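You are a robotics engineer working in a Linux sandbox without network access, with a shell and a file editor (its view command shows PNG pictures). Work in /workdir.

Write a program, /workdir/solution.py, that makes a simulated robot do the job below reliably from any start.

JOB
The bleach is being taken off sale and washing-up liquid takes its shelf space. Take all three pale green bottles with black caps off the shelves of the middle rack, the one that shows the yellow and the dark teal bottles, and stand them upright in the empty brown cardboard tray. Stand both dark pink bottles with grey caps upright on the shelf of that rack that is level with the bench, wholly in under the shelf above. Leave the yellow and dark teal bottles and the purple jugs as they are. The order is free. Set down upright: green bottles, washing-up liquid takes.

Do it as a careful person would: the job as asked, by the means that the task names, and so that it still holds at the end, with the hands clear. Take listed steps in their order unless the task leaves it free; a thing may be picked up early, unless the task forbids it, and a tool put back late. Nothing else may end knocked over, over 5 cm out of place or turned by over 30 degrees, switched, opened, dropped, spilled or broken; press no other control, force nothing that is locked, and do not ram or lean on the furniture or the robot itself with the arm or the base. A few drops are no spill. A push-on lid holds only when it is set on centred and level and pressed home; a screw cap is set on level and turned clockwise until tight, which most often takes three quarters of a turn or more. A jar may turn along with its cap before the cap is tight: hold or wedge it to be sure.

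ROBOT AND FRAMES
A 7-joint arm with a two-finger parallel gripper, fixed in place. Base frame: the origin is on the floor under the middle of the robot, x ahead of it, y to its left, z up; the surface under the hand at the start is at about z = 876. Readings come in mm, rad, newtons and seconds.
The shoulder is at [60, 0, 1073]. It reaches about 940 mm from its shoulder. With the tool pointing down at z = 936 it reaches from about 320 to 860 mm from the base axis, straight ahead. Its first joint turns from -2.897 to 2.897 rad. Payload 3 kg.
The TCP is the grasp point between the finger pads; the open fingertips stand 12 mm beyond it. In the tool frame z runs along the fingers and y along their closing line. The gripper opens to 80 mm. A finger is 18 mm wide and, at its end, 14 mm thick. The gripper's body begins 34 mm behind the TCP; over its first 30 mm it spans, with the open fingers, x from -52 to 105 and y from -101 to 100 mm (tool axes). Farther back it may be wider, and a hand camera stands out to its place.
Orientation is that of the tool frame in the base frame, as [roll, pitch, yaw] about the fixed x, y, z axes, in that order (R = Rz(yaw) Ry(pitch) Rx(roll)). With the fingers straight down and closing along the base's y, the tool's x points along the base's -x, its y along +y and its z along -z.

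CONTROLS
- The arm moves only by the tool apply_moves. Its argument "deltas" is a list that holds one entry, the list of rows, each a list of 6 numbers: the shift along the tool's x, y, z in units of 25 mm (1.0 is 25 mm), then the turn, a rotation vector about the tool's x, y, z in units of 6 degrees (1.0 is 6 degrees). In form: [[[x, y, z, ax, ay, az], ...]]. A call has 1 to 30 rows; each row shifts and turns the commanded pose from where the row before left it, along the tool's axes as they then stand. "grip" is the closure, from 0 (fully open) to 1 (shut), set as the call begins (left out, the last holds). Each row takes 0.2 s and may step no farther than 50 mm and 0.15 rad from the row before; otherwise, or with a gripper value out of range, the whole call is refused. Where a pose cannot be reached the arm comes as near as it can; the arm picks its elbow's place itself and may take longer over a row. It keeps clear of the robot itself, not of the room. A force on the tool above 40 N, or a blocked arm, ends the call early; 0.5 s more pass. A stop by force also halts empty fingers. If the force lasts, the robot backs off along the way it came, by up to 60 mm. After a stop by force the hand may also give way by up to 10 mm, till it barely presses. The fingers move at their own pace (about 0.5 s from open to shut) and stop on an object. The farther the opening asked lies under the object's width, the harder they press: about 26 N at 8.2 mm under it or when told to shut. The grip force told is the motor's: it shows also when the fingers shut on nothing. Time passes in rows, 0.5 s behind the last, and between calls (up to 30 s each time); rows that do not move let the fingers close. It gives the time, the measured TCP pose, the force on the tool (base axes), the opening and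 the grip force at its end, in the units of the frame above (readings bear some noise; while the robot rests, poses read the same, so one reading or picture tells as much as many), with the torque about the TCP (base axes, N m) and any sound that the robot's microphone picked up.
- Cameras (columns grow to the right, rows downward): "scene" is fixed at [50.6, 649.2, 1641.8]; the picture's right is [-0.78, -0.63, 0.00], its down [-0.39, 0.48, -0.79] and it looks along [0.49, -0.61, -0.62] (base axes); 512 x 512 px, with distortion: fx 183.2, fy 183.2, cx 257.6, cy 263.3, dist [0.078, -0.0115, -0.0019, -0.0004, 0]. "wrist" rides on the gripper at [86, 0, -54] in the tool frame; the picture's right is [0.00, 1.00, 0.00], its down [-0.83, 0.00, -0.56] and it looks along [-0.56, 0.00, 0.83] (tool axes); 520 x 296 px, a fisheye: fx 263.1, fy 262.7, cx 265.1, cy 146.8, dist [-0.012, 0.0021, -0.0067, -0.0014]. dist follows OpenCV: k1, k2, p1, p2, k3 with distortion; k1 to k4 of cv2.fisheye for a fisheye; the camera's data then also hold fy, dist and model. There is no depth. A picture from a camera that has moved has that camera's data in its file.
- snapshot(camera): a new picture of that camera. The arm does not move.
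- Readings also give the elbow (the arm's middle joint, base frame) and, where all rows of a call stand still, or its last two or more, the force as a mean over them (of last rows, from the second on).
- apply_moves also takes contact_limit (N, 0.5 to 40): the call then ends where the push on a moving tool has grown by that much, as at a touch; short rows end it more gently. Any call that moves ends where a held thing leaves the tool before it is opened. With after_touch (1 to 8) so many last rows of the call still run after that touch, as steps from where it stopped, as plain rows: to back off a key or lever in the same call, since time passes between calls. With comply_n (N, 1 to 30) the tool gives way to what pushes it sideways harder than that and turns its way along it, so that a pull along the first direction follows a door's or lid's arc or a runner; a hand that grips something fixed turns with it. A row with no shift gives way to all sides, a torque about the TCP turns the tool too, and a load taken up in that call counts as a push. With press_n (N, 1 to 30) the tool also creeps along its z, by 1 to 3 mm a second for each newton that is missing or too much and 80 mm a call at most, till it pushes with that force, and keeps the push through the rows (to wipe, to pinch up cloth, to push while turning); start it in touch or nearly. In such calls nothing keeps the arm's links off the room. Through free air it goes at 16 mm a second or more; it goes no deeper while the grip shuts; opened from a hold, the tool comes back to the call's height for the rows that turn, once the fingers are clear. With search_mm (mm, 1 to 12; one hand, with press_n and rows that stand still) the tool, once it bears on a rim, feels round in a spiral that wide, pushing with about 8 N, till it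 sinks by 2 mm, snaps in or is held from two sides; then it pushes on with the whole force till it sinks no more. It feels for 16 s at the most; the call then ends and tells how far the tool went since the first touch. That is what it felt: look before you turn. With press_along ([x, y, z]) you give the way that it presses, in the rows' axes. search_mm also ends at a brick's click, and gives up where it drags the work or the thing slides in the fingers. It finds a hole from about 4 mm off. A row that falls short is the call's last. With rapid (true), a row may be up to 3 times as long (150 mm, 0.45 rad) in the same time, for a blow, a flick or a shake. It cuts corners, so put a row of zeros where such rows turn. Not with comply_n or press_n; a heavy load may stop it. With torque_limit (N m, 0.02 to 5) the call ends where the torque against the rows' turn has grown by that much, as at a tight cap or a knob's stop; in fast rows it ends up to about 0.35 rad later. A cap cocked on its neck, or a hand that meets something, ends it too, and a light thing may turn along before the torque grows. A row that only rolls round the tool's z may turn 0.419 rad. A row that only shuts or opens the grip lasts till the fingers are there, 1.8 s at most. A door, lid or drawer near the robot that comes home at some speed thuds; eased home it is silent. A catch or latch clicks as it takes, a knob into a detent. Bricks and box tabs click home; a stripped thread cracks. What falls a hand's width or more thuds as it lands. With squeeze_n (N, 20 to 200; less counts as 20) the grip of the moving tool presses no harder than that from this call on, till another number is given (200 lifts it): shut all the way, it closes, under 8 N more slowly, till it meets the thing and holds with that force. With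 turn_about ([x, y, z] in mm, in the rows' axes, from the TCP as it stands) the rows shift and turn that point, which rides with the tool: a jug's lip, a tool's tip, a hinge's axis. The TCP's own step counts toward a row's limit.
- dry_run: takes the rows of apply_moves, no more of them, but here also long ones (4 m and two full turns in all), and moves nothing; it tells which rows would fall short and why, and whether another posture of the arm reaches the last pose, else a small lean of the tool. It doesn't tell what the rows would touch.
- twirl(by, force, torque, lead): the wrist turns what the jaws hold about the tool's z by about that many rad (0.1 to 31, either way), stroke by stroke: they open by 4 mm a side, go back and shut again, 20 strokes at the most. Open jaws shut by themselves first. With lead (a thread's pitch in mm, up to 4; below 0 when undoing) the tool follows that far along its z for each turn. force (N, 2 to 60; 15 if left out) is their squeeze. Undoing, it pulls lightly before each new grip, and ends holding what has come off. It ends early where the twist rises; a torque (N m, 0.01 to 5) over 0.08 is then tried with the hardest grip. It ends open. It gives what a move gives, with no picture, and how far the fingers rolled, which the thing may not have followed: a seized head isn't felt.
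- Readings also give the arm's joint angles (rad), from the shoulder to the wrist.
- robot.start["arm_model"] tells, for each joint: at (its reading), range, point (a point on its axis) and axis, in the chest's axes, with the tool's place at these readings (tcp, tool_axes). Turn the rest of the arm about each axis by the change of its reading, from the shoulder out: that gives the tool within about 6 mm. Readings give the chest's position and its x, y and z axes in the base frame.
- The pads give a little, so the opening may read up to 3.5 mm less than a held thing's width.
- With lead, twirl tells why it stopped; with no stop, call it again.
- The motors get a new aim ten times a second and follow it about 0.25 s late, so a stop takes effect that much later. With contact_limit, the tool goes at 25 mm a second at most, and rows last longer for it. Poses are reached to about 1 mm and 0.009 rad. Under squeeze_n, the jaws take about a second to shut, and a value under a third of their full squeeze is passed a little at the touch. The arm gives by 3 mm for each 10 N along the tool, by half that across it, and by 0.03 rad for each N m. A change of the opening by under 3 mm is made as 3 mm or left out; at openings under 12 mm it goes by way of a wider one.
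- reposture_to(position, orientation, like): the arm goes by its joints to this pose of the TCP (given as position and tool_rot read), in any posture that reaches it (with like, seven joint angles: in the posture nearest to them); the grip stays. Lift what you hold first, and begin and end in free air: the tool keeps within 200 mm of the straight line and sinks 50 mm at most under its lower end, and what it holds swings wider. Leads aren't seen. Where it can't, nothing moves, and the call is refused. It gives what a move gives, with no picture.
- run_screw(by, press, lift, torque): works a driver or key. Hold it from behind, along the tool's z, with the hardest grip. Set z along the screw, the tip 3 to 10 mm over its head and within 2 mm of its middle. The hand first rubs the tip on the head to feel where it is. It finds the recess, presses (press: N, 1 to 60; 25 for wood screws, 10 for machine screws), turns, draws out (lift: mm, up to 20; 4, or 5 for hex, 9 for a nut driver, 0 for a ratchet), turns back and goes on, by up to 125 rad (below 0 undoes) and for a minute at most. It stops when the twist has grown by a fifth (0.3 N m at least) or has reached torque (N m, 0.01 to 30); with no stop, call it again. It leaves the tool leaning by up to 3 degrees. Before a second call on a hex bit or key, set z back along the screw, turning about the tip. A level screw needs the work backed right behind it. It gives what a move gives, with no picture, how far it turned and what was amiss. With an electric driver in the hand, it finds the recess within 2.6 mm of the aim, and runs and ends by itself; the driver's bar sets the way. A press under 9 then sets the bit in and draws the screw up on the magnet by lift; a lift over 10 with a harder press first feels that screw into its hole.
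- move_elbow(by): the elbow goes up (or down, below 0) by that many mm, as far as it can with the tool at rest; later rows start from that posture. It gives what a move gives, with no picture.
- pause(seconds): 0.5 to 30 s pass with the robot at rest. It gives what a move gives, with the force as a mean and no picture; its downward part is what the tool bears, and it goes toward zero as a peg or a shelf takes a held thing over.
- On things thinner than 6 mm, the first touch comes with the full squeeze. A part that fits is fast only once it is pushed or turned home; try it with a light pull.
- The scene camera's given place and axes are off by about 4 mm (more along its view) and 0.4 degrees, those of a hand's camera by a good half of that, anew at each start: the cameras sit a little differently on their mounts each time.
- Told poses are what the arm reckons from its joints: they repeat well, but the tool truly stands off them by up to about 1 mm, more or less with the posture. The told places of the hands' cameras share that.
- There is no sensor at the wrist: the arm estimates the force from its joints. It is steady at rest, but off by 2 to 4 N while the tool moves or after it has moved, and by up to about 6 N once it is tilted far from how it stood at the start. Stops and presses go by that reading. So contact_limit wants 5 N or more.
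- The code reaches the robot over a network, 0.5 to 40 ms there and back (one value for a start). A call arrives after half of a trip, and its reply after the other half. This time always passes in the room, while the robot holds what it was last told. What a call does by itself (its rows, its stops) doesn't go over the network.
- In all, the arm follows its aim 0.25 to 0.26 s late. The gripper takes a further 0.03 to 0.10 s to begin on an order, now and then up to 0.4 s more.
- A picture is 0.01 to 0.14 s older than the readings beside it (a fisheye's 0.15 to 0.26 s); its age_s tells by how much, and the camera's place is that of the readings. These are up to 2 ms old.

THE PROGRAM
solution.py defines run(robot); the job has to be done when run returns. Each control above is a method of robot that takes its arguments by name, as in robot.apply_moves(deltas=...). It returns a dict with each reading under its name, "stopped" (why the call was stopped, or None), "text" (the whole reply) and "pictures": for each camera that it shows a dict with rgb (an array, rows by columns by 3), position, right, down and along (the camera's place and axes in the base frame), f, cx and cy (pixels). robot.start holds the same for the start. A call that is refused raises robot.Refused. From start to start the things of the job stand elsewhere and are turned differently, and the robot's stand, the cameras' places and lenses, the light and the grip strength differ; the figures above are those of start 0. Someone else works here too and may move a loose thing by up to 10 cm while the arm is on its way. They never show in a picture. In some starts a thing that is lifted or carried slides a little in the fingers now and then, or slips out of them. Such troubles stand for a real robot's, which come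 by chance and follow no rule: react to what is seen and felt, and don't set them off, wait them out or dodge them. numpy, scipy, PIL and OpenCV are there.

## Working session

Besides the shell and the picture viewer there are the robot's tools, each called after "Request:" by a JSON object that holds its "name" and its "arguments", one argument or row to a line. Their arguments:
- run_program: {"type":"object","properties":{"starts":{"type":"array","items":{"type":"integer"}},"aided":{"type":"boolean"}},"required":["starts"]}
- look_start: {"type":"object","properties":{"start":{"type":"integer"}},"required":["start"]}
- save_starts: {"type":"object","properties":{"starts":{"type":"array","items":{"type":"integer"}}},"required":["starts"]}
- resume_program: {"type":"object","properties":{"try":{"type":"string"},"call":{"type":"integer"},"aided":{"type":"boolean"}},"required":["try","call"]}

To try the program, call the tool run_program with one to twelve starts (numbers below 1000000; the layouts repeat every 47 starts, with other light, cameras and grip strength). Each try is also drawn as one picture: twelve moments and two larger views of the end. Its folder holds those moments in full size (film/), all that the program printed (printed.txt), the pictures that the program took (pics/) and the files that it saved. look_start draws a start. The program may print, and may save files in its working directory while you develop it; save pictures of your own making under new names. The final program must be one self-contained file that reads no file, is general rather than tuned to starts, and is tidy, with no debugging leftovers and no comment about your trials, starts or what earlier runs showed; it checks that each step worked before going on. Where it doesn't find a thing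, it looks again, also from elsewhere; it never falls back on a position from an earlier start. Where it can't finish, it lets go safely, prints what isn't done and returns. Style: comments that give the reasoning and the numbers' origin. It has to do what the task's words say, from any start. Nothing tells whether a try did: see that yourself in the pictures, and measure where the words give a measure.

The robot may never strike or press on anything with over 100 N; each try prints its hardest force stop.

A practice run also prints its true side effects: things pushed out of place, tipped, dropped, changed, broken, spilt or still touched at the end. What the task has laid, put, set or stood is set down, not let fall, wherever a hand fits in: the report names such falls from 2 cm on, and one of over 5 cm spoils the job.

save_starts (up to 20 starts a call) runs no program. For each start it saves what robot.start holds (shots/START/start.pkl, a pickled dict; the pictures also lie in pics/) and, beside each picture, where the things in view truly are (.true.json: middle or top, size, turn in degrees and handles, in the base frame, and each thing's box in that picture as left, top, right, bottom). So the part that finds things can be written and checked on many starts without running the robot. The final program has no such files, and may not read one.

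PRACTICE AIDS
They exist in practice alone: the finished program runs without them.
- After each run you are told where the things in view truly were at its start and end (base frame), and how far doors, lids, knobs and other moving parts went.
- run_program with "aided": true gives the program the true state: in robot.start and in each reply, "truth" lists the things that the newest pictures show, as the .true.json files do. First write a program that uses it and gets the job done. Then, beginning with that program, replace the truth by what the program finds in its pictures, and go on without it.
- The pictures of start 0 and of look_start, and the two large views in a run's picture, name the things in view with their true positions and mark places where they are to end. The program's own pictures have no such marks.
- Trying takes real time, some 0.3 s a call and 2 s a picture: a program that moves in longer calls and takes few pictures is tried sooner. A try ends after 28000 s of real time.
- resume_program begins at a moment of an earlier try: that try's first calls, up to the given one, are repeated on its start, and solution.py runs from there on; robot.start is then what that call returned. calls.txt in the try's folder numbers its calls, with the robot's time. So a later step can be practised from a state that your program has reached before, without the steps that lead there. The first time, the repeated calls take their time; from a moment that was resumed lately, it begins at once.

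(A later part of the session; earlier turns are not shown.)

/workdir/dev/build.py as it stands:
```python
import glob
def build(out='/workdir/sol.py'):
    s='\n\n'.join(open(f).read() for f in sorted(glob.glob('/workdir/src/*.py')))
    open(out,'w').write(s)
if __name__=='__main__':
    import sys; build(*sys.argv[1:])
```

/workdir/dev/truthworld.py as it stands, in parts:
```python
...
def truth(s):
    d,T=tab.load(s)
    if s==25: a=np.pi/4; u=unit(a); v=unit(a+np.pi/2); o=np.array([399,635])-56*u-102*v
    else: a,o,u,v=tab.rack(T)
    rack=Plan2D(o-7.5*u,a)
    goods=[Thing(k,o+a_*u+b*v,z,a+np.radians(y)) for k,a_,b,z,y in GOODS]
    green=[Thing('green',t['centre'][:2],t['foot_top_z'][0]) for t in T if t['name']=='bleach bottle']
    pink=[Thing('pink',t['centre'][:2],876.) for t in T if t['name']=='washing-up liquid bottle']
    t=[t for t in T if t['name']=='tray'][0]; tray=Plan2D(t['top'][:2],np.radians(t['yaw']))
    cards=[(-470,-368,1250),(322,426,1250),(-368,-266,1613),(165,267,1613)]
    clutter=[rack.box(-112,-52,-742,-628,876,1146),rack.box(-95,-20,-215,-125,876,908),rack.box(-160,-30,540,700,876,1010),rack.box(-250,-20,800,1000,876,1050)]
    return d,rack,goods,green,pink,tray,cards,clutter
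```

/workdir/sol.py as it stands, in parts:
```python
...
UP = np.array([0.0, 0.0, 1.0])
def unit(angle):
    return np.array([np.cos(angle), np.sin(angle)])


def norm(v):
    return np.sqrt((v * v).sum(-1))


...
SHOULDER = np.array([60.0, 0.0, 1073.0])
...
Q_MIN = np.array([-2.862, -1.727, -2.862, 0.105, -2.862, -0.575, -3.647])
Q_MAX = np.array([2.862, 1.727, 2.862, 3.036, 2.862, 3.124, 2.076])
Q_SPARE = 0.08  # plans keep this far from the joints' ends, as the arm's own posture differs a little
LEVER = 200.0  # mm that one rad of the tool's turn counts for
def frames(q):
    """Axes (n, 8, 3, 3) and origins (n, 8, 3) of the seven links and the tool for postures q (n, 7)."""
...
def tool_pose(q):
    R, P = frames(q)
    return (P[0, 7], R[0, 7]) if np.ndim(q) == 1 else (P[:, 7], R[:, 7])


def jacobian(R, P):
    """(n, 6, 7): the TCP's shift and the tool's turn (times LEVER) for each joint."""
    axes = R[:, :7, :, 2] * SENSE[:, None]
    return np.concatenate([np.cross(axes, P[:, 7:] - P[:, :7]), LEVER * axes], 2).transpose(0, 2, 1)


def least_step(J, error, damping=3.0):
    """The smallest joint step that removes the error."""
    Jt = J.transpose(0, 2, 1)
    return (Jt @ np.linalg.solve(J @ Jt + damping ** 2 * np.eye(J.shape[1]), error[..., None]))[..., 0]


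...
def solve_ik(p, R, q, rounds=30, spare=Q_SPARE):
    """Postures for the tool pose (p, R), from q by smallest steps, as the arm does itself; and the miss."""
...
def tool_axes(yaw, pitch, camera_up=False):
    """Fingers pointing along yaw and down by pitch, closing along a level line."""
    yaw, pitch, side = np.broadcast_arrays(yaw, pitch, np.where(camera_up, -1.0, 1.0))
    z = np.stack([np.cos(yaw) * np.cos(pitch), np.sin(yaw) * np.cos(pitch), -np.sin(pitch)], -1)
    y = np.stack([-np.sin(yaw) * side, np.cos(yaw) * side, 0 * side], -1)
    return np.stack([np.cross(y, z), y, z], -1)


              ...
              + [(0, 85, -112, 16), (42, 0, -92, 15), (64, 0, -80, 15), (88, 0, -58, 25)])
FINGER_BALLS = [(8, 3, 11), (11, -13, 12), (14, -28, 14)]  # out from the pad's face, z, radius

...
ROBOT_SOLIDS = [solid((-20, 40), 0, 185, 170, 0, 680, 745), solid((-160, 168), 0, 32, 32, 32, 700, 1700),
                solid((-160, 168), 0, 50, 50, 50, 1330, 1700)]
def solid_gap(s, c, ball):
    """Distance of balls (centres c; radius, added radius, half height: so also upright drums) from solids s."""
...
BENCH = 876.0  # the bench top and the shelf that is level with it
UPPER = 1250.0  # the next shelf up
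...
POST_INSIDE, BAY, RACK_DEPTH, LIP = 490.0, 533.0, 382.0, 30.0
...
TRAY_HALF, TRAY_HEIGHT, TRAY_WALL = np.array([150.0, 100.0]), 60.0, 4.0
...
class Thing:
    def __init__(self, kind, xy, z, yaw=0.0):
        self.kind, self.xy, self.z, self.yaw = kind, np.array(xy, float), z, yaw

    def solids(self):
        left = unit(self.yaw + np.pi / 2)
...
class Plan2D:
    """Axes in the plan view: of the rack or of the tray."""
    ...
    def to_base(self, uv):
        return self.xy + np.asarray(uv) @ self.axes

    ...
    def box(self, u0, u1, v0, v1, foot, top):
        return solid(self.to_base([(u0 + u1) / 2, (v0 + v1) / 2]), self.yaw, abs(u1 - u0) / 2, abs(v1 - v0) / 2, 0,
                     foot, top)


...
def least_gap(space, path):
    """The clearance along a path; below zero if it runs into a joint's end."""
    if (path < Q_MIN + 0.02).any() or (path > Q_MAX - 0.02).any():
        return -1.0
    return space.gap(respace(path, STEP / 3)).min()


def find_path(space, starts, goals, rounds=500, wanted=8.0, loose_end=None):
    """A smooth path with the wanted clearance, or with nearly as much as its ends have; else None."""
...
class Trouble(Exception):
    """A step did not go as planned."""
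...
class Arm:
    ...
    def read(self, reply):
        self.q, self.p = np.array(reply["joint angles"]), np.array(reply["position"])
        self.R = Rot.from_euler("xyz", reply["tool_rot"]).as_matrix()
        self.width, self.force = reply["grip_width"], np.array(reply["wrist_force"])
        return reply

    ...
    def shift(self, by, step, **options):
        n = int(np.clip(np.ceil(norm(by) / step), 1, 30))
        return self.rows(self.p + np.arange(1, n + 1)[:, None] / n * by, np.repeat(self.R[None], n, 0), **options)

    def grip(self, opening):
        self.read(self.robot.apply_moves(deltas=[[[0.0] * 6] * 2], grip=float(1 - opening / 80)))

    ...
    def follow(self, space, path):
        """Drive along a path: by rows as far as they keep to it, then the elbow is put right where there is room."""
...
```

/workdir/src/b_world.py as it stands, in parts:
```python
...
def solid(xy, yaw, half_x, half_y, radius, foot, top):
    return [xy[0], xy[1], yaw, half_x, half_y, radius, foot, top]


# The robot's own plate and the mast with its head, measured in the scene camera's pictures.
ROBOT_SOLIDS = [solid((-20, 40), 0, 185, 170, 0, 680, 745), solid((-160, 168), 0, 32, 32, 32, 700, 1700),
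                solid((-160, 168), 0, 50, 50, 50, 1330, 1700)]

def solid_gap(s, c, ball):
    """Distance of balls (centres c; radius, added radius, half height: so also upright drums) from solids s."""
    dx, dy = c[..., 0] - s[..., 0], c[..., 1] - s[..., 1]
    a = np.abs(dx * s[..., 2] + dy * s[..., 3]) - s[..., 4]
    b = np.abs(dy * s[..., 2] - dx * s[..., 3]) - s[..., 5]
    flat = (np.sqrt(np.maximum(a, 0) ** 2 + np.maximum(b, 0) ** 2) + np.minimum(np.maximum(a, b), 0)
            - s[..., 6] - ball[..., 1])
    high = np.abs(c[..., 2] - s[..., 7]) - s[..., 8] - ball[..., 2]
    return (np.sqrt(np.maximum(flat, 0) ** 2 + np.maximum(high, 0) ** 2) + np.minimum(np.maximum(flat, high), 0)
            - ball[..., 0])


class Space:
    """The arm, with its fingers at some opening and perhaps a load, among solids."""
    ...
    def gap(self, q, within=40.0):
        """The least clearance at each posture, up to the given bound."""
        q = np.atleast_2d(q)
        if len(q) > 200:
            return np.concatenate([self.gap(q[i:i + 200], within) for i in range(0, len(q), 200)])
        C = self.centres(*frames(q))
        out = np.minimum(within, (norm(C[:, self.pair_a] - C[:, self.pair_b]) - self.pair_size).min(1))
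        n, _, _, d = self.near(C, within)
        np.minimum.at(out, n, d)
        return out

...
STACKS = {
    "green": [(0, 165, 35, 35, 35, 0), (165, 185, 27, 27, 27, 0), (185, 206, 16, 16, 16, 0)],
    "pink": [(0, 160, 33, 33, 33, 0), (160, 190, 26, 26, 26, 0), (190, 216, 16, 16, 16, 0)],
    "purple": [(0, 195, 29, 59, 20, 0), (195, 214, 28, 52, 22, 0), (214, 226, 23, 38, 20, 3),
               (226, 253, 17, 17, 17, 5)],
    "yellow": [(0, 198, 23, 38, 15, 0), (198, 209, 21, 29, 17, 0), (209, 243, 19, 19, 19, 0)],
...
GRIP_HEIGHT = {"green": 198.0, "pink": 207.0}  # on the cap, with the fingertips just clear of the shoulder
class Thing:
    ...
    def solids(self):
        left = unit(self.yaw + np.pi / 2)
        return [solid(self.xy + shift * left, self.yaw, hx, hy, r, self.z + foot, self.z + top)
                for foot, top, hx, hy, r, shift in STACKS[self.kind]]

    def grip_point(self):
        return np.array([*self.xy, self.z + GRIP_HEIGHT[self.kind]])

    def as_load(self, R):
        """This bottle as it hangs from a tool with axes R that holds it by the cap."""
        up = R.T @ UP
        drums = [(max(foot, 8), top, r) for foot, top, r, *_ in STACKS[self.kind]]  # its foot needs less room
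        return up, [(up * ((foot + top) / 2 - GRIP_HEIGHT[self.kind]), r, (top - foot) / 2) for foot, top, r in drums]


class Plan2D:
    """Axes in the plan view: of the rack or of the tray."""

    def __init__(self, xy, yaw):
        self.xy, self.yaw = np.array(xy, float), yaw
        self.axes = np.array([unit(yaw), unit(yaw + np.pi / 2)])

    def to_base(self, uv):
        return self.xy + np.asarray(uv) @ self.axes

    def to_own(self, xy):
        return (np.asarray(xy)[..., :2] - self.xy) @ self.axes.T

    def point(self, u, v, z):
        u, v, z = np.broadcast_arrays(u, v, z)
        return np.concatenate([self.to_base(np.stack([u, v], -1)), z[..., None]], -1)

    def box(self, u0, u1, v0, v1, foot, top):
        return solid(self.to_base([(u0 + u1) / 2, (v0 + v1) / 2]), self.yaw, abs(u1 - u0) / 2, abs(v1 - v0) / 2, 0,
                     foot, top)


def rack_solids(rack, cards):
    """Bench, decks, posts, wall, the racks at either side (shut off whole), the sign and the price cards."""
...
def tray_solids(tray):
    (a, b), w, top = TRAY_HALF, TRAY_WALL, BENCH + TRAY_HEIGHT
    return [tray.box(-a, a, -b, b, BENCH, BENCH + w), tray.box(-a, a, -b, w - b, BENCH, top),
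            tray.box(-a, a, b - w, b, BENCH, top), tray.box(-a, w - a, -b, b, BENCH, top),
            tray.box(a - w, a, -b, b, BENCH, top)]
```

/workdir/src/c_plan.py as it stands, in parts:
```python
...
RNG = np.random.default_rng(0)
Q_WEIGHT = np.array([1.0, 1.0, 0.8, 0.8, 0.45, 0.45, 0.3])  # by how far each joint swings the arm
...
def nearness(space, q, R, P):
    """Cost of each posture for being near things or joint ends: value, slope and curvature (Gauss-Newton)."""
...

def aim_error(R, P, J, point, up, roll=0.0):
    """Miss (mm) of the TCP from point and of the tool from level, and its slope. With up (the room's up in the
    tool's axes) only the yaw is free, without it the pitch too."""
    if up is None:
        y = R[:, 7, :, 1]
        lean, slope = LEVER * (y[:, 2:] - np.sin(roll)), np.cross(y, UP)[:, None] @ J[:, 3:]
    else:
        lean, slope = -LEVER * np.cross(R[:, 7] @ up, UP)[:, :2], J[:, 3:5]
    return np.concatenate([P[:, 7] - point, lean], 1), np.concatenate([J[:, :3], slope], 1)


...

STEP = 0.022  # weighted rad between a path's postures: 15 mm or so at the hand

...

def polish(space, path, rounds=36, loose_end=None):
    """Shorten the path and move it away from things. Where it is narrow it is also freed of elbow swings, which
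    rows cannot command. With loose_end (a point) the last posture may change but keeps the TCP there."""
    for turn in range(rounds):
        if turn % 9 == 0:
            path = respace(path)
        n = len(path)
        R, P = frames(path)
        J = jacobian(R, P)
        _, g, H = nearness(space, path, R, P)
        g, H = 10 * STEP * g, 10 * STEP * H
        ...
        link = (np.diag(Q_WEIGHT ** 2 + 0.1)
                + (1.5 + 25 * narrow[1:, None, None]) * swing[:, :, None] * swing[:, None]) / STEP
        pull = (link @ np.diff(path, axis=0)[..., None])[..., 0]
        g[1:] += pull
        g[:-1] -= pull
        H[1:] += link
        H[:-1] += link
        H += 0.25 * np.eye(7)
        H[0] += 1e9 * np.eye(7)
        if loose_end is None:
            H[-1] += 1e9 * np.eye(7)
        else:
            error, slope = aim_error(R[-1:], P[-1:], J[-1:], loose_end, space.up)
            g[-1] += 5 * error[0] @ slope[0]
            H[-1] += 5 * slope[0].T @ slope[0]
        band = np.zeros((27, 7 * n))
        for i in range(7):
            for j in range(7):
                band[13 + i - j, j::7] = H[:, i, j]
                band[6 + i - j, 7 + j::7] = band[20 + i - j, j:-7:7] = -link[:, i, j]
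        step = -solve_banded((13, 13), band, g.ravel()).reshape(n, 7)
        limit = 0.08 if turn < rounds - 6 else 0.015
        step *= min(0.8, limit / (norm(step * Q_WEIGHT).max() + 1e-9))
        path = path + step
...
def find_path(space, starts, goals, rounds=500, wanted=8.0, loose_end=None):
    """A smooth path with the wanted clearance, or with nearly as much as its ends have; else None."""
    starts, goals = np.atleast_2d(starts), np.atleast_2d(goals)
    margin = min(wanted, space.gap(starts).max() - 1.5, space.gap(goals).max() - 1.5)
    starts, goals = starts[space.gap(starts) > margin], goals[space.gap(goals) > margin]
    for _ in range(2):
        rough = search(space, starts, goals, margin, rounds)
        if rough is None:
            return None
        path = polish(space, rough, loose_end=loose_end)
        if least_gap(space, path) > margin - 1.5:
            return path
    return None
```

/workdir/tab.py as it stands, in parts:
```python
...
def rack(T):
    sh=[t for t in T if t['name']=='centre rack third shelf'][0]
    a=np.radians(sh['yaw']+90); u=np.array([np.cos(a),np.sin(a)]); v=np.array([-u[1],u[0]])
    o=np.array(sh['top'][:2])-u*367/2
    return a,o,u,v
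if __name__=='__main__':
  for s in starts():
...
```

View /workdir/pics/m.png

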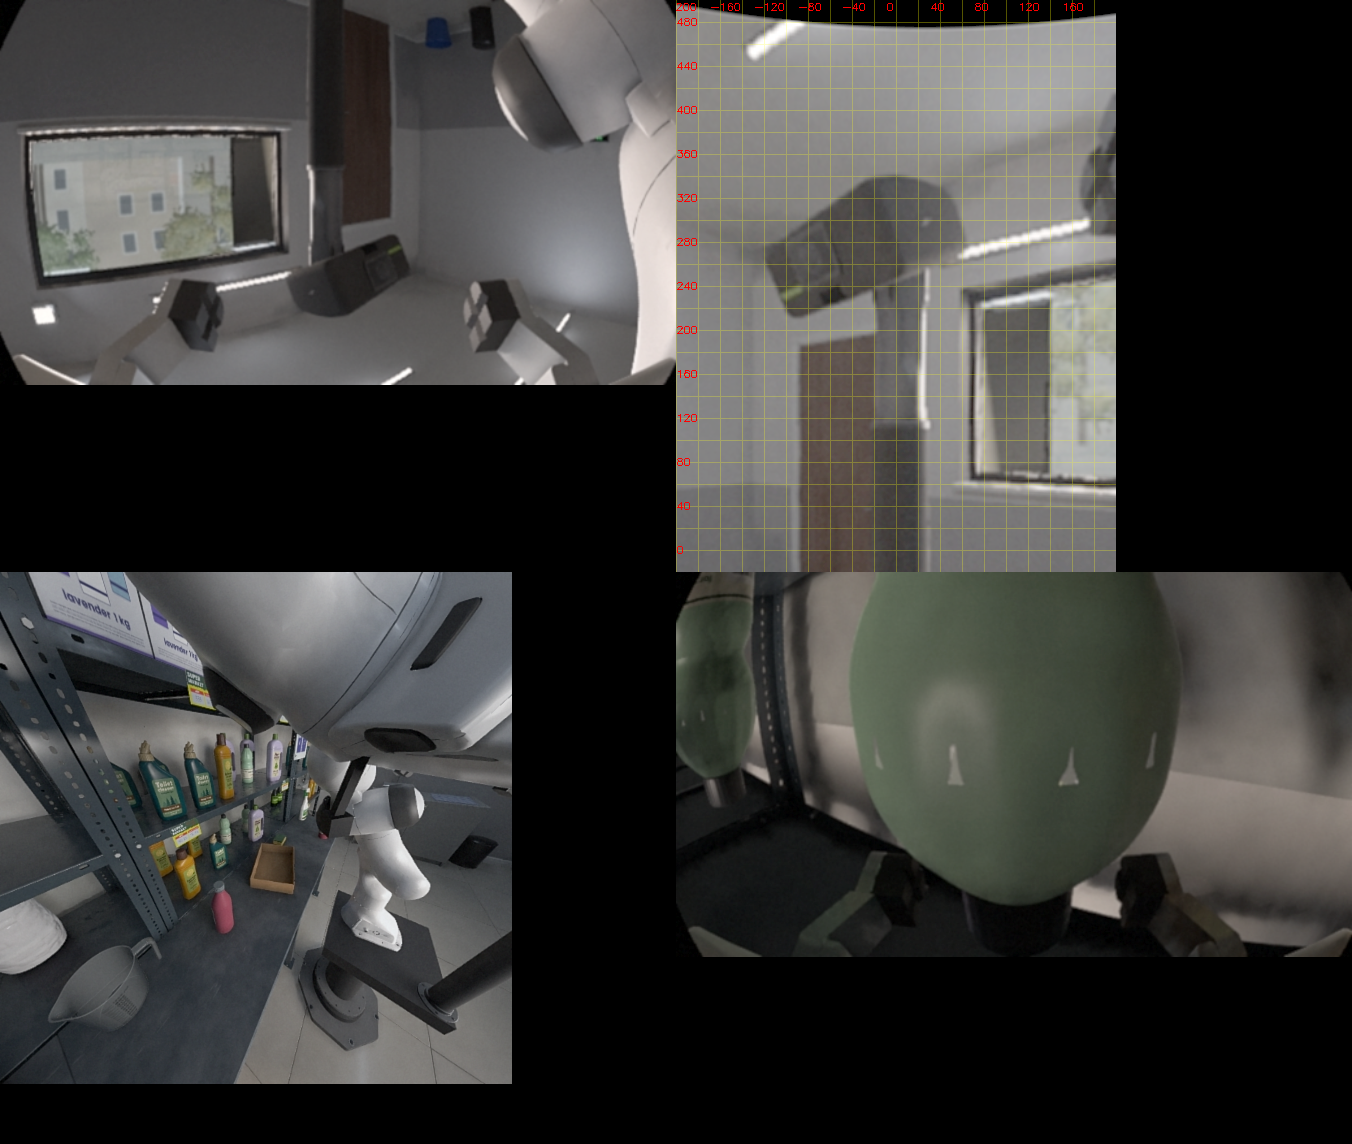

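```bash
cd /workdir && python3 - <<'E'
import re
s=open('src/b_world.py').read()
old=s[s.index("ROBOT_SOLIDS = ["):s.index("def solid_gap")]
s=s.replace(old,'''ROBOT_SOLIDS = [solid((-20, 40), 0, 185, 170, 0, 680, 745), solid((-160, 168), 0, 32, 32, 32, 700, 1660),
                solid((-130, 168), 0, 65, 95, 20, 1500, 1660)]


''').replace("measured in the scene camera's pictures","measured in the pictures")
s=s.replace('''        q = np.atleast_2d(q)
        if len(q) > 200:''','''        q = np.atleast_2d(q)
        if len(q) == 0:
            return np.zeros(0)
        if len(q) > 200:''')
s=s.replace('''    "green": [(0, 165, 35, 35, 35, 0), (165, 185, 27, 27, 27, 0), (185, 206, 16, 16, 16, 0)],
    "pink": [(0, 160, 33, 33, 33, 0), (160, 190, 26, 26, 26, 0), (190, 216, 16, 16, 16, 0)],''',
'''    "green": [(0, 155, 35, 35, 35, 0), (155, 172, 30, 30, 30, 0), (172, 184, 23, 23, 23, 0), (184, 206, 16, 16, 16, 0)],
    "pink": [(0, 165, 33, 33, 33, 0), (165, 180, 29, 29, 29, 0), (180, 192, 22, 22, 22, 0), (192, 216, 16, 16, 16, 0)],''')
old=s[s.index("    def as_load"):s.index("class Plan2D")]
s=s.replace(old,'''    def as_load(self, R):
        """This bottle as it hangs from a tool with axes R that holds it by the cap."""
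        up = R.T @ UP
        return up, [(up * ((foot + top) / 2 - GRIP_HEIGHT[self.kind]), r, (top - foot) / 2)
                    for foot, top, r, *_ in STACKS[self.kind]]


''')
open('src/b_world.py','w').write(s)

s=open('src/c_plan.py').read()
old=s[s.index("def aim_error"):s.index("STEP = 0.022")]
s=s.replace(old,'''def aim_error(R, P, points, axes, any_yaw):
    """The tool's miss (mm) from these points and axes, and its slope by the joints."""
    turn = np.cross(UP, (R[:, 7] @ axes[:, 2, :, None])[..., 0])
    slope = jacobian(R, P)
    if any_yaw:
        slope[:, 5] = 0
    else:
        y, wanted = R[:, 7, :, 1], axes[:, :, 1]
        turn[:, 2] = np.arctan2(np.cross(wanted, y)[:, 2], (wanted * y)[:, :2].sum(1))
    return np.concatenate([P[:, 7] - points, LEVER * turn], 1), slope


def postures_at(space, points, axes, any_yaw=True, tries=60, keep=6):
    """For each aim (a point and tool axes, which may turn about the vertical) the roomiest few postures that
    reach it. Returns them with their clearance and the number of their aim."""
    points, axes = np.broadcast_arrays(np.reshape(points, (-1, 3, 1)), np.reshape(axes, (-1, 3, 3)))
    points = points[..., 0]
    aim = np.repeat(np.arange(len(points)), tries)
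    q = RNG.uniform(Q_MIN, Q_MAX, (len(aim), 7))
    q[:, 0] = np.arctan2(points[aim, 1], points[aim, 0] - SHOULDER[0]) + RNG.uniform(-1.3, 1.3, len(aim))
    q[:, 1], q[:, 3] = RNG.uniform(-1.0, 1.5, len(aim)), RNG.uniform(0.6, 2.6, len(aim))

    def stepped(step, limit):
        step = step * limit / np.maximum(limit, np.abs(step).max(1, keepdims=True))
        return np.clip(q + step, Q_MIN + Q_SPARE, Q_MAX - Q_SPARE)

    for _ in range(25):
        error, slope = aim_error(*frames(q), points[aim], axes[aim], any_yaw)
        q = stepped(least_step(slope, -error, 10.0), 0.5)
    good = (norm(error) < 60) & ((frames(q)[0][:, 7, 2] * axes[aim, 2]).sum(1) > 0)
    q, aim = q[good], aim[good]
    # From there each posture slides, with the TCP in place, to where it has the most room. Those that have become
    # alike or stay stuck in something are dropped on the way.
    for turn in range(29):
        if len(q) == 0:
            return q, np.zeros(0), aim
        R, P = frames(q)
        error, slope = aim_error(R, P, points[aim], axes[aim], any_yaw)
        cost, g, H = nearness(space, q, R, P)
        St = slope.transpose(0, 2, 1)
        step = -np.linalg.solve(H + St @ slope + 1.5 * np.eye(7), g[..., None] + St @ error[..., None])[..., 0]
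        if turn < 28:
            q = stepped(step, 0.3 if turn < 16 else 0.1 if turn < 24 else 0.01)
        if turn in (3, 9, 28):
            most = {3: tries // 3, 9: max(keep, tries // 6), 28: keep}[turn]
            chosen = [[] for _ in points]
            for i in np.argsort(cost + 0.2 * (error ** 2).sum(1)):
                own = chosen[aim[i]]
                if len(own) < most and (turn < 28 or norm(error[i]) < 1.0) and (
                        not own or norm((q[own] - q[i]) * Q_WEIGHT).min() > 0.3):
                    own.append(i)
            chosen = np.array(sum(chosen, []), int)
            q, aim = q[chosen], aim[chosen]
    return q, space.gap(q), aim


''')
s=s.replace("def polish(space, path, rounds=36, loose_end=None):","def polish(space, path, rounds=36):")
s=s.replace(" With loose_end (a point) the last posture may change but keeps the TCP there.","")
old=s[s.index("        H[0] += 1e9"):s.index("        band = np.zeros")]
s=s.replace(old,"        H[[0, -1]] += 1e9 * np.eye(7)\n")
s=s.replace(", loose_end=None):","):").replace(", loose_end=loose_end)",")")
s=s.replace('''    starts, goals = np.atleast_2d(starts), np.atleast_2d(goals)
    margin''','''    starts, goals = np.atleast_2d(starts), np.atleast_2d(goals)
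    if len(goals) == 0:
        return None
    margin''')
open('src/c_plan.py','w').write(s)
E
python3 dev/build.py; export OMP_NUM_THREADS=1; cat > dev/t_g2.py <<'E'
from truthworld import *
import time
P=np.radians([4,10,16,22,29,37,46])
AX=np.array([tool_axes(0,p,u) for u in (False,True) for p in P])
for s in map(int,sys.argv[1:]):
    d,rack,goods,green,pink,tray,cards,clutter=truth(s)
    c=d['pictures']['scene']['position']
    allb=rack_solids(rack,cards)+tray_solids(tray)+clutter+[solid(c,0,70,70,70,c[2]-90,c[2]+150)]
    print(s,'start gap',Space(allb,80).gap(np.array(d['joint angles'])))
    for g in green+pink:
        t0=time.time()
        sp=Space(allb+[x for t in goods+green+pink if t is not g for x in t.solids()],62)
        q,gap,aim=postures_at(sp,g.grip_point()+4*UP,AX)
        print('  ',g.kind,rack.to_own(g.xy).round(),g.z,' '.join('%3d'%(gap[aim==k].max() if (aim==k).any() else -99) for k in range(len(AX))),'%.1f'%(time.time()-t0))
E
python3 dev/t_g2.py 0 1 3 6 7 11 16
```

```text
0 start gap [40.]
   green [ 239. -437.] 876.0  32  34  21  -3 -99 -99 -99  25  20  16  -3 -99 -99 -99 0.5
   green [ 225. -144.] 876.0   0   1   1  -2 -99 -99 -99   0   0   1  -2 -99 -99 -99 0.7
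   green [105. -90.] 1250.0  40  40  40  32  14  -5 -99  14   9   5   2   0  -5 -99 0.3
   pink [-358. -524.] 876.0  40  40  40  40  40  40  40  40  40  40  40  40  40  40 0.2
   pink [-181.  351.] 876.0  40  40  40  40  40  40  40  40  40  40  40  40  40  40 0.2
1 start gap [40.]
   green [ 171. -471.] 876.0  23  24  21  -3 -99 -99 -99  23  20  16  -3 -99 -99 -99 0.4
   green [265.  13.] 876.0  22  34  21  -3 -46 -99 -99  21  20  16  -3 -46 -99 -99 0.6
   green [ 66. -23.] 1250.0  40  40  40  39  31  14  -4  14   9   5   2   1   0  -4 0.4
   pink [-182. -399.] 876.0  40  40  40  40  40  40  40  40  40  40  40  40  40  40 0.3
   pink [-334.  317.] 876.0  40  40  40  40  40  40  40  40  40  40  40  40  40  40 0.2
3 start gap [29.65600976]
   green [  78. -335.] 876.0  36  31  26  19  14   8  -8  14  20  16  13  11  11  -6 0.5
   green [157. -37.] 876.0  34  37  22   8  -6 -99 -99  25  20  16   8  -6 -99 -99 0.7
   green [113. -69.] 1250.0  40  40  40  29  11  -9 -99  14   9   5   2   1 -99 -99 0.4
   pink [-354. -551.] 876.0  40  40  40  40  40  40  40  40  40  40  40  40  40  40 0.2
   pink [-288.  289.] 876.0  40  40  40  40  40  40  40  40  40  40  40  40  40  40 0.2
6 start gap [20.21668273]
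   green [ 201. -220.] 876.0 -99 -99 -99 -99 -99 -99 -99 -99 -99 -99 -99 -99 -99 -99 0.8
   green [222. -12.] 876.0  40  40  21  -2 -99 -99 -99  25  20  16  -2 -99 -99 -99 0.5
   green [ 168. -203.] 1250.0  37  37  19   6 -99 -99 -99  14   9   5   2 -99 -99 -99 0.4
   pink [-317. -452.] 876.0  40  40  40  40  40  40  40  40  40  40  40  40  40  40 0.2
   pink [-164.  412.] 876.0  40  40  40  40  40  40  40  40  40  40  40  40  40  40 0.3
7 start gap [40.]
   green [ 179. -350.] 876.0  10  20  17  13 -10 -99 -99  13  20  16  13 -10 -99 -99 0.5
   green [ 82. -40.] 876.0  24  27  28  28  23  13  -7  25  20  16  13  11  11  -7 0.5
   green [  42. -162.] 1250.0  40  40  40  40  40  29  10  14   9   5   2   0   0   3 0.3
   pink [-339. -360.] 876.0  40  40  40  40  40  40  40  40  40  40  40  40  40  40 0.2
   pink [-211.  128.] 876.0  40  40  40  40  40  40  40  40  40  40  40  40  40  40 0.2
11 start gap [31.96703885]
   green [ 217. -350.] 876.0  12  13  17  -3 -99 -99 -99  11  13  16  -3 -99 -99 -99 0.5
   green [205. -43.] 876.0  23  26  21   0 -99 -99 -99  23  20  16   1 -99 -99 -99 0.6
   green [ 38. -89.] 1250.0  40  40  40  40  40  32  13  15   9   5   2   0   0   3 0.3
   pink [-187. -202.] 876.0  40  40  40  40  40  40  40  40  40  40  40  40  40  40 0.2
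   pink [-364.  343.] 876.0  40  40  40  40  40  40  40  40  40  40  40  40  40  40 0.2
16 start gap [33.53158325]
   green [ 318. -456.] 876.0  25  24  17  -3 -99 -99 -99  25  20  16  -3 -99 -99 -99 0.7
   green [199.  27.] 876.0  33  33  31   6 -99 -99 -99  25  20  16   6 -99 -99 -99 0.5
   green [ 127. -106.] 1250.0  33  33  33  25   3 -99 -99  14   9   5   2   1 -99 -99 0.4
   pink [-108. -368.] 876.0  33  33  33  33  33  33  33  33  33  33  33  33  33  33 0.3
   pink [-291.  520.] 876.0  33  33  33  33  33  33  33  33  33  33  33  33  33  33 0.2
```

```bash
cd /workdir && cat >> src/b_world.py <<'E'


class Scene:
    """What is known of the room."""

    def __init__(self, camera):
        self.rack = self.tray = None
        self.things, self.cards, self.clutter = [], [], []
        self.fixtures = [solid(camera, 0, 70, 70, 70, camera[2] - 90, camera[2] + 150)]  # the scene camera

    def solids(self, *without):
        if self.rack is None:
            # Until the rack is found the arm keeps near its base and high up, where it started.
            return self.fixtures + [solid(740 * unit(a), a, 200, 400, 0, 0, 2500) for a in np.radians([-90, -45, 0, 45, 90])] + [
                solid(680 * unit(a), a, 500, 600, 0, 0, 1100) for a in np.radians([-90, -45, 0, 45, 90])]
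        return (self.fixtures + rack_solids(self.rack, self.cards) + self.clutter
                + (tray_solids(self.tray) if self.tray else [])
                + [s for thing in self.things if thing not in without for s in thing.solids()])

    def of_kind(self, *kinds):
        return [thing for thing in self.things if thing.kind in kinds]

    def in_place(self, thing):
        if thing.kind == "green":
            return bool(self.tray) and thing.z < UPPER and (np.abs(self.tray.to_own(thing.xy)) < TRAY_HALF - 30).all()
        u, v = self.rack.to_own(thing.xy)
        return thing.z < UPPER and u > 50 and abs(v) < POST_INSIDE - 33

    def pending(self):
        return [thing for thing in self.of_kind("green", "pink") if not self.in_place(thing)]
E
cat > src/f_job.py <<'E'
# ------------------------------------------------------------------ the job
OPEN = 62.0  # mm between the pads: 15 on either side of a cap
LIFT = 9.0  # a bottle is taken up, and is brought to its place, this far above the surface
# The bottles are taken by their caps: the bodies leave only 5 mm a side in the open jaws, and at cap height the
# hand passes over the shoulders of other goods. Under a shelf the fingers must point nearly level. The camera
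# goes below the hand, where there is more room.
PITCHES = np.radians([4, 10, 16, 22, 29, 37, 50, 65, 85])


def grip_axes(pitches, rolls=(0.0,)):
    return np.array([tool_axes(0.0, pitch) @ Rot.from_euler("z", roll).as_matrix() for pitch in pitches for roll in rolls])


def moved_tool(q, by):
    p, R = tool_pose(q)
    return solve_ik(p + by, R, q, spare=0.04)


def unrolled(q, steps=12):
    """The path that turns the closing line level, about the fingers' own axis."""
    p, R = tool_pose(q)
    roll, path = np.arctan2(R[2, 1], -R[2, 0]), [q]
    for f in np.arange(1, steps + 1) / steps:
        path.append(solve_ik(p, R @ Rot.from_euler("z", f * roll).as_matrix(), path[-1], spare=0.04)[0][0])
    return np.array(path)


class Job:
    def __init__(self, robot):
        self.arm = Arm(robot)
        self.scene = Scene(np.array(robot.start["pictures"]["scene"]["position"]))
        self.eyes = Eyes(robot, self.scene)

    # -------------------------------------------------------------- looking around
    def go(self, goals):
        """With an empty hand to one of these postures; False if no path is found."""
        space = Space(self.scene.solids(), self.arm.width)
        path = find_path(space, self.arm.q, goals, wanted=14)
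        if path is not None:
            self.arm.follow(space, path)
        return path is not None

    def view(self, places, yaw, dip):
        """Take a picture from the first of these camera places that can be reached, looking along yaw and down
        by dip. The camera looks 34 degrees to the side of the fingers."""
        space = Space(self.scene.solids(), self.arm.width)
        R = tool_axes(yaw, dip + np.radians(34))
        for place in places:
            point = place - R @ CAMERA_AT
            q, miss = solve_ik(point, R, self.arm.q, spare=0.2)
            if miss[0] > 1 or space.gap(q)[0] < 30:
                q, gap, _ = postures_at(space, point, R, any_yaw=False)
                q = q[gap >= max(min(gap.max(initial=0), 30), 20)]
            if self.go(q):
                self.eyes.look()
                return True
        return False

    def find_rack(self):
        for yaw in np.radians([-50, 0, 50]):
            self.view([np.r_[r * unit(yaw), 1400] for r in (330, 290)], yaw, np.radians(15))
        self.eyes.find_rack()

    def survey_bench(self):
        rack = self.scene.rack
        for yaw in rack.yaw + np.radians([58, 0, -58]):
            self.view([np.r_[SHOULDER[:2] + r * unit(yaw), 1380] for r in (260, 300, 220)], yaw, np.radians(55))

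    def survey_shelves(self):
        rack = self.scene.rack
        own = rack.to_own(SHOULDER)[1]
        for z, dip, sides in ((1170, 20, (-400, -130, 130, 400)), (1470, 12, (330, 0, -330))):
            for v in sides:
                places = [rack.point(u, v + f * (own - v), z) for u, f in ((-230, 0), (-280, 0.2), (-200, 0.4), (-330, 0.4))]
                self.view(places, rack.yaw + np.clip((v - own) / 2500 - v / 1800, -0.3, 0.3), np.radians(dip))

    # -------------------------------------------------------------- choosing a move
    def grasps(self, thing, axes, *without):
        """Postures with the open fingers round the cap, their clearance there and lifted, and their axes' number."""
        space = Space(self.scene.solids(thing, *without), OPEN)
        q, _, aim = postures_at(space, thing.grip_point() + LIFT / 2 * UP, axes)
        if len(q) == 0:
            return q, np.zeros(0), aim
        (low, miss_low), (high, miss_high) = moved_tool(q, -LIFT / 2 * UP), moved_tool(q, LIFT / 2 * UP)
        return low, np.where(miss_low + miss_high < 1, np.minimum(space.gap(low), space.gap(high)), -99), aim

    def free_spots(self, thing, spots, room):
        """Those of the spots (x, y, z of the foot) where the bottle would stand this clear of everything else."""
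        others = Space([s for s in self.scene.solids(thing) if s[6] < BENCH + 100 < s[7] + 90], 0).solids[:-len(ROBOT_SOLIDS)]
        centres = spots[:, None] + 100 * UP
        return spots[solid_gap(others, centres, np.array([0, 35, 100.0])).min(1) > room]

    def final_spots(self, thing):
        if thing.kind == "green":  # two rows of three, 14 mm from the walls and 24 from each other
            x, y = np.meshgrid([-97, 0, 97], [-47, 47])
            return self.free_spots(thing, self.scene.tray.point(x.ravel(), y.ravel(), BENCH + TRAY_WALL), 10)
        spots = self.free_spots(thing, self.scene.rack.point(90, np.arange(-420, 421, 35), BENCH), 25)
        return spots[np.argsort(norm(spots - SHOULDER))[:9]]

    def resting_spots(self, thing):
        """Open places about an arm's easy reach away, where a bottle can be taken again with any pitch."""
        u, v = np.meshgrid(np.arange(-330, 60, 55), np.arange(-560, 561, 70))
        spots = self.scene.rack.point(u.ravel(), v.ravel(), BENCH)
        reach = norm((spots - SHOULDER)[:, :2])
        spots = self.free_spots(thing, spots[(reach > 480) & (reach < 740)], 60)
        if self.scene.tray:
            spots = spots[(np.abs(self.scene.tray.to_own(spots)) > TRAY_HALF).any(1)]
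        spots = spots[norm(spots[:, :2] - thing.xy) > 80]
        return spots[np.argsort(norm(spots[:, :2] - thing.xy))[:8]]

    def plan(self, thing, spots, axes, least, later):
        """A grasp, the spot and the postures over it, with this much clearance and with paths between them.
        later: grasps of the other bottles, which the bottle in its new place should leave free."""
        q, gap, aim = self.grasps(thing, axes)
        best = np.array([gap[aim == k].max(initial=-99) for k in range(len(axes))])
        usable = [k for k in np.argsort(-np.minimum(best, 20) - 0.01 * np.arange(len(axes))) if best[k] >= least]
        usable = usable[:3] + usable[3:][-1:]
        if not usable or len(spots) == 0:
            return None
        kinds, places = (n.ravel() for n in np.meshgrid(usable, np.arange(len(spots))))
        hand = Space(self.scene.solids(thing), OPEN)
        ends, room, pair = postures_at(hand, spots[places] + (GRIP_HEIGHT[thing.kind] + LIFT) * UP, axes[kinds], tries=40)
        if len(ends) == 0:
            return None
        down, miss = moved_tool(ends, -LIFT * UP)
        room = np.where(miss < 1, np.minimum(room, hand.gap(down)), -99)
        worth = np.zeros(len(spots))
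        for n, spot in enumerate(spots):
            there = Space(Thing(thing.kind, spot[:2], spot[2]).solids(), OPEN)
            for other, other_gap in later:
                kept = np.minimum(other_gap, there.gap(other)).max()
                worth[n] -= 3 * np.clip(min(other_gap.max(), 20) - kept, 0, 25)
            if any(other.kind == thing.kind and other is not thing for other in self.scene.pending()):
                left = np.minimum(room, there.gap(ends)) >= 12
                worth[n] += 3 * min(len(set(places[pair[left]]) - {n}), 3)
        worth -= 0.1 * np.arange(len(spots))
        score = np.minimum(best[kinds[pair]], 20) + np.minimum(room, 20) + worth[places[pair]]
        ranked = [n for n in dict.fromkeys(pair[np.argsort(-score)]) if room[pair == n].max() >= least]
        for n in ranked[:4]:
            goals = ends[(pair == n) & (room >= min(room[pair == n].max() - 2, 18))]
            starts = q[(aim == kinds[n]) & (gap >= min(best[kinds[n]] - 2, 18))]
            loaded = Space(self.scene.solids(thing), 31, thing.as_load(axes[kinds[n]]))
            carry = find_path(loaded, moved_tool(starts, LIFT * UP)[0], goals)
            if carry is None:
                continue
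            grasp = moved_tool(carry[:1], -LIFT * UP)[0][0]
            approach = find_path(Space(self.scene.solids(), OPEN), self.arm.q, grasp)
            if approach is not None:
                print("plan", thing.kind, self.scene.rack.to_own(thing.xy).round(), thing.z, "up", axes[kinds[n]][2].round(2), "gaps", best[kinds[n]].round(), room[pair == n].max().round(), "to", self.scene.rack.to_own(spots[places[n]]).round(), "worth", worth[places[n]].round(), "rank", ranked.index(n))
                return thing, approach, spots[places[n]], carry
        return None

    def choose(self):
        """The next move. Deep bottles go first, while the bench is still clear for the forearm; a bottle that cannot
        go straight to its place is set down where it can be taken afresh."""
        scene = self.scene
        pending = sorted(scene.pending(), key=lambda t: (t.kind == "pink", t.z >= UPPER, -norm(t.xy - SHOULDER[:2])))
        level = grip_axes(PITCHES)
        rolled = grip_axes(PITCHES[:4], np.radians([-12, 12])), grip_axes(PITCHES[:4], np.radians([-22, 22])), grip_axes(PITCHES[:4], np.radians([-32, 32])), grip_axes(PITCHES[:4], np.radians([-40, 40]))
        needs = {}
        for thing in pending:
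            if scene.rack.to_own(thing.xy)[0] > 0:
                for axes in (level[:6], *rolled):
                    q, gap, _ = self.grasps(thing, axes, *pending)
                    if gap.max(initial=0) > 4:
                        needs[thing] = q, gap, axes
                        break
        for least in (12, 4):
            for thing in pending:
                later = [need[:2] for other, need in needs.items() if other is not thing]
                shelved = scene.rack.to_own(thing.xy)[0] > 0
                if shelved and thing not in needs:
                    continue
                move = None
                if shelved and len(needs[thing][2]) == 8:
                    for axes in rolled:
                        move = move or self.plan(thing, self.resting_spots(thing), axes, 4, later)
                else:
                    axes = level[:6] if shelved or thing.kind == "pink" else level
                    move = self.plan(thing, self.final_spots(thing), axes, least, later)
                    if move is None and least < 12 and thing.moves < 3:
                        move = self.plan(thing, self.resting_spots(thing), level[:6] if shelved else level, least, later)
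                if move:
                    return move
        return None

    # -------------------------------------------------------------- making it
    def reach(self, thing, path):
        """Bring the fingers round the cap, with a fresh look at the bottle on the way and at the end.
        False if it no longer stands where the move was planned for."""
        arm, planned = self.arm, thing.xy.copy()
        for before in (260, 130, 60, 0, 0):
            left = np.r_[np.cumsum(norm(np.diff(tool_pose(path)[0], axis=0))[::-1])[::-1], 0]
            stop = int(np.argmax(left <= before))
            if before and left[0] < before + 40:
                continue
            space = Space(self.scene.solids(), OPEN)
            arm.follow(space, path[:stop + 1])
            seen = self.eyes.check(thing)
            if norm(thing.xy - planned) > 15:
                return False
            miss = thing.grip_point() - tool_pose(path[-1])[0]
            if before == 0 and norm(miss) < 2.5:
                return True
            path = path[max(0, min(stop, len(path) - 2)):]
            path = moved_tool(path, np.linspace(0, 1, len(path))[:, None] ** 0.5 * miss)[0]
        return False

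    def take(self, thing):
        arm = self.arm
        arm.grip(0)
        if not 26 < arm.width < 36:
            raise Trouble(f"the fingers closed to {arm.width:.0f} mm, not on the cap")
        arm.holding = thing.kind
        thing.moves += 1
        arm.check(arm.shift(LIFT * UP, 3))

    def put(self, thing, spot, planned):
        arm = self.arm
        loaded = Space(self.scene.solids(thing), 31, thing.as_load(arm.R))
        goal = loaded.level(planned[-1:])[0]
        path = polish(loaded, np.vstack([arm.q, planned[1:]]), 9)
        if least_gap(loaded, path) < 2:
            path = find_path(loaded, arm.q, goal)
            if path is None:
                raise Trouble("no way to the bottle's place")
        arm.follow(loaded, path)
        self.eyes.note("over")
        if abs(arm.R[2, 1]) > 0.05:
            arm.follow(loaded, unrolled(arm.q))
            self.eyes.note("unrolled")
        reply = arm.shift(-(LIFT + 6) * UP, 2, contact_limit=6)
        self.eyes.note("down")
        arm.holding = None
        thing.xy, thing.z = arm.p[:2].copy(), spot[2]
        arm.grip(OPEN)
        self.eyes.note("open")

    def work(self):
        self.arm.grip(80)
        self.find_rack()
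        self.survey_bench()
        self.survey_shelves()
        self.arm.grip(OPEN)
        for _ in range(12):
            move = self.choose()
            if move is None:
                break
            thing, approach, spot, carry = move
            try:
                if self.reach(thing, approach):
                    self.take(thing)
                    self.eyes.note("lifted")
                    self.put(thing, spot, carry)
                else:
                    print("moved")
            except Trouble as why:
                print("TROUBLE", why)
                self.eyes.note("trouble")
                break
        self.survey_bench()
        print("pending", [(t.kind, self.scene.rack.to_own(t.xy).round()) for t in self.scene.pending()])


def run(robot):
    Job(robot).work()
E
python3 - <<'E'
s=open('/workdir/src/b_world.py').read()
s=s.replace("self.kind, self.xy, self.z, self.yaw = kind, np.array(xy, float), z, yaw\n","self.kind, self.xy, self.z, self.yaw = kind, np.array(xy, float), z, yaw\n        self.moves = 0\n")
open('/workdir/src/b_world.py','w').write(s)
s=open('/workdir/src/a_arm.py').read()
s=s.replace("FINGER_BALLS = [","CAMERA_AT = np.array([86.0, 0.0, -54.0])\nFINGER_BALLS = [")
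open('/workdir/src/a_arm.py','w').write(s)
E
cat > dev/aided_eyes.py <<'E'
# development only: Eyes that read the practice truth
import pickle
GOODS=[('purple',71.5,-167,876,-8),('teal',77.5,183,876,-6),('yellow',50,386,876,4),('yellow',263,192,876,0),('yellow',263,366,876,0),
('purple',52.5,-348,1250,-8),('purple',259,-350,1250,-4),('purple',266,-142,1250,0),('yellow',56,102,1250,2),('teal',46.5,239,1250,-3),('teal',56,369,1250,-4),('teal',262,80,1250,0),('teal',262,230,1250,0),('teal',262,380,1250,0)]
NAMES={'bleach bottle':'green','washing-up liquid bottle':'pink'}
class Eyes:
    def __init__(self,robot,scene):
        self.robot,self.scene,self.log,self.shelf=robot,scene,[],None
        self.take(robot.start,'start')
    def take(self,r,tag):
        sc=self.scene
        self.log.append(dict(tag=tag,pictures=r.get('pictures'),truth=r['truth']))
        if r.get('pictures'): pickle.dump(self.log[-1],open('v%03d.pkl'%len(self.log),'wb'))
        self.seen=[]
        for t in r['truth']:
            if t['name']=='centre rack third shelf': self.shelf=t
            if t['name']=='tray':
                new=Plan2D(t['top'][:2],np.radians(t['yaw']))
                if sc.tray and norm(new.xy-sc.tray.xy)>3: print('TRAY MOVED',tag,sc.tray.xy,new.xy)
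                sc.tray=new
            if t['name'] in NAMES:
                k=NAMES[t['name']]; xy=np.array(t['centre'][:2]); z=1250. if t['centre'][2]>1250 else 876.
                if tag in('lifted','over','unrolled','down','open','trouble'): self.seen.append(t); continue
                same=[x for x in sc.of_kind(k) if abs(x.z-z)<50]
                near=min(same,key=lambda x:norm(x.xy-xy),default=None)
                full=len(sc.of_kind(k))>=(3 if k=='green' else 2)
                if near is not None and (full or norm(near.xy-xy)<30):
                    if norm(near.xy-xy)>3: print('MOVED',tag,k,near.xy.round(),xy)
                    near.xy=xy
                else: sc.things.append(Thing(k,xy,z))
    def look(self,tag='look'):
        self.take(self.robot.snapshot(camera='wrist'),tag)
    def find_rack(self):
        sh=self.shelf; a=np.radians(sh['yaw']+90); u,v=unit(a),unit(a+np.pi/2); o=np.array(sh['top'][:2])-u*367/2
        sc=self.scene; sc.rack=rack=Plan2D(o-7.5*u,a)
        sc.things+=[Thing(k,o+a_*u+b*v,z,a+np.radians(y)) for k,a_,b,z,y in GOODS]
        sc.cards=[(-470,-368,1250),(322,426,1250),(-368,-266,1613),(165,267,1613)]
        sc.clutter=[rack.box(-112,-52,-742,-628,876,1146),rack.box(-95,-20,-215,-125,876,908),rack.box(-160,-30,540,700,876,1010),rack.box(-250,-20,800,1000,876,1050)]
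    def check(self,thing):
        self.look('check'); return True
    def note(self,tag):
        self.look(tag)
        r=self.robot.pause(seconds=.5); p=np.array(r['position'])
        t=min(self.seen,key=lambda t:norm(np.array(t['centre'])-p+100*UP),default=None)
        print('  ',tag,'t',r['clock'],'p',p,'w',r['grip_width'],'F',r['wrist_force'],t and (np.round(np.array(t['centre'])-p).tolist(),t['tilt'],t['foot_top_z'][0]))
E
cat > dev/build.py <<'E'
import glob,sys
def build(out='/workdir/sol.py',aided=False):
    fs=sorted(glob.glob('/workdir/src/*.py'))
    if aided: fs=[f for f in fs if '/d_' not in f]+['/workdir/dev/aided_eyes.py']
    open(out,'w').write('\n\n'.join(open(f).read() for f in fs))
if __name__=='__main__':
    build(sys.argv[1] if len(sys.argv)>1 else '/workdir/sol.py', 'aided' in sys.argv)
E
cat > dev/fake.py <<'E'
# kinematic stand-in for the robot, to try the logic offline
from truthworld import *
import time,traceback,sol
class Fake:
    class Refused(Exception): pass
    def __init__(s,n):
        s.d,s.rack,s.goods,s.green,s.pink,s.tray,s.cards,s.clutter=truth(n)
        s.q=np.array(s.d['joint angles']); s.w=80.; s.held=None; s.t=0; s.calls=0; s.worst=99; s.swings=0
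        s.start=s.reply(); s.start['pictures']={}
        s.start['pictures']=s.d['pictures']
    def truth(s):
        o=s.rack.to_base([7.5+183.5,0])
        T=[dict(name='centre rack third shelf',top=[*o,876],yaw=np.degrees(s.rack.yaw)-90),dict(name='tray',top=[*s.tray.xy,880],yaw=np.degrees(s.tray.yaw))]
        return T+[dict(name='bleach bottle' if t.kind=='green' else 'washing-up liquid bottle',centre=[*t.xy,t.z+100],tilt=0,foot_top_z=[t.z,0]) for t in s.green+s.pink]
    def reply(s):
        p,R=tool_pose(s.q)
        return {'joint angles':s.q.tolist(),'position':p.round(1).tolist(),'tool_rot':Rot.from_matrix(R).as_euler('xyz').tolist(),'grip_width':s.w,'wrist_force':[0,0,-5.5 if s.held else 0],'stopped':None,'truth':s.truth(),'clock':round(s.t,1),'text':''}
    def snapshot(s,camera): return s.reply()
    def pause(s,seconds): return s.reply()
    def audit(s,Q):
        S=rack_solids(s.rack,s.cards)+tray_solids(s.tray)+s.clutter+[x for t in s.goods+s.green+s.pink if t is not s.held for x in t.solids()]
        g=Space(S,s.w).gap(np.array(Q)).min()
        if g<3: print('   CLOSE',g.round(1))
        s.worst=min(s.worst,g)
    def reposture_to(s,position,orientation,like):
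        s.q=solve_ik(np.array(position),Rot.from_euler('xyz',orientation).as_matrix(),np.array(like),spare=0)[0][0]; s.t+=1; s.swings+=1; s.audit([s.q]); return s.reply()
    def apply_moves(s,deltas,grip=None,contact_limit=None,**k):
        p,R=tool_pose(s.q); s.calls+=1; stopped=None
        assert 1<=len(deltas[0])<=30
        if grip is not None:
            s.w=80*(1-grip); s.held=None
            for t in s.green+s.pink:
                if s.w<30 and norm(t.grip_point()-p)<8: s.held=t; s.w=29.; s.floor=None
        Q=[]
        for r in np.array(deltas[0]):
            assert norm(r[:3])*25<=50 and norm(r[3:])*np.radians(6)<=.15,r
            p=p+R@r[:3]*25; R=R@Rot.from_rotvec(r[3:]*np.radians(6)).as_matrix()
            q,miss=solve_ik(p,R,s.q,spare=0.0); s.q=q[0]; s.t+=.2; Q.append(s.q)
            if s.held:
                s.held.xy=p[:2].copy(); s.held.z=p[2]-GRIP_HEIGHT[s.held.kind]
                floor=880 if (abs(s.tray.to_own(p))<TRAY_HALF).all() else 876
                if contact_limit and s.held.z<=floor+.5: stopped='force'; break
            if miss[0]>2: break
        s.t+=.5; s.audit(Q)
        r=s.reply(); r['stopped']=stopped; return r
if __name__=='__main__':
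  import os; 
  for n in map(int,sys.argv[1:]):
    print('== start',n); f=Fake(n); t0=time.time()
    sol.Eyes.note=lambda *a:None; sol.pickle=type('P',(),{'dump':staticmethod(lambda *a:None)})
    os.chdir('/tmp')
    try: run(f)
    except Exception: traceback.print_exc()
    os.chdir('/workdir')
    print('== done',n,'sim %.0f s'%f.t,'calls',f.calls,'swings',f.swings,'worst %.1f'%f.worst,'cpu %.0f'%(time.time()-t0),flush=True)
E
export OMP_NUM_THREADS=1; python3 dev/build.py sol.py aided; python3 dev/fake.py 3 6
```

```text
== start 3
== done 3 sim 17 s calls 4 swings 0 worst 29.7 cpu 1
== start 6
plan green [222. -12.] 876.0 up [-0.98  0.   -0.17] gaps 40.0 40.0 to [-260.  112.] worth 9.0 rank 0
plan green [ 201. -220.] 876.0 up [-0.89 -0.36 -0.28] gaps 5.0 40.0 to [   0. -350.] worth 9.0 rank 0
   CLOSE 1.2
   CLOSE 0.9
   CLOSE -11.9
plan green [   0. -350.] 876.0 up [-0.8  0.  -0.6] gaps 24.0 40.0 to [-224.   22.] worth 9.0 rank 0
   CLOSE -10.5
plan green [ 168. -203.] 1250.0 up [-0.98  0.   -0.17] gaps 33.0 40.0 to [-187.  -68.] worth 0.0 rank 0
plan pink [-164.  412.] 876.0 up [-0.87  0.   -0.48] gaps 40.0 21.0 to [90.  0.] worth 9.0 rank 0
plan pink [-317. -452.] 876.0 up [-1.    0.   -0.07] gaps 40.0 30.0 to [  90. -315.] worth 0.0 rank 0
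pending []
== done 6 sim 325 s calls 108 swings 39 worst -11.9 cpu 36Traceback (most recent call last):
  File "/workdir/dev/fake.py", line 52, in <module>
    try: run(f)
         ~~~^^^
  File "/workdir/sol.py", line 915, in run
    Job(robot).work()
    ~~~~~~~~~~~~~~~^^
  File "/workdir/sol.py", line 890, in work
    self.find_rack()
    ~~~~~~~~~~~~~~^^
  File "/workdir/sol.py", line 710, in find_rack
    self.view([np.r_[r * unit(yaw), 1400] for r in (330, 290)], yaw, np.radians(15))
    ~~~~~~~~~^^^^^^^^^^^^^^^^^^^^^^^^^^^^^^^^^^^^^^^^^^^^^^^^^^^^^^^^^^^^^^^^^^^^^^^
  File "/workdir/sol.py", line 703, in view
    if self.go(q):
       ~~~~~~~^^^
  File "/workdir/sol.py", line 689, in go
    self.arm.follow(space, path)
    ~~~~~~~~~~~~~~~^^^^^^^^^^^^^
  File "/workdir/sol.py", line 626, in follow
    raise Trouble("the arm cannot keep to its path")
sol.Trouble: the arm cannot keep to its path
```

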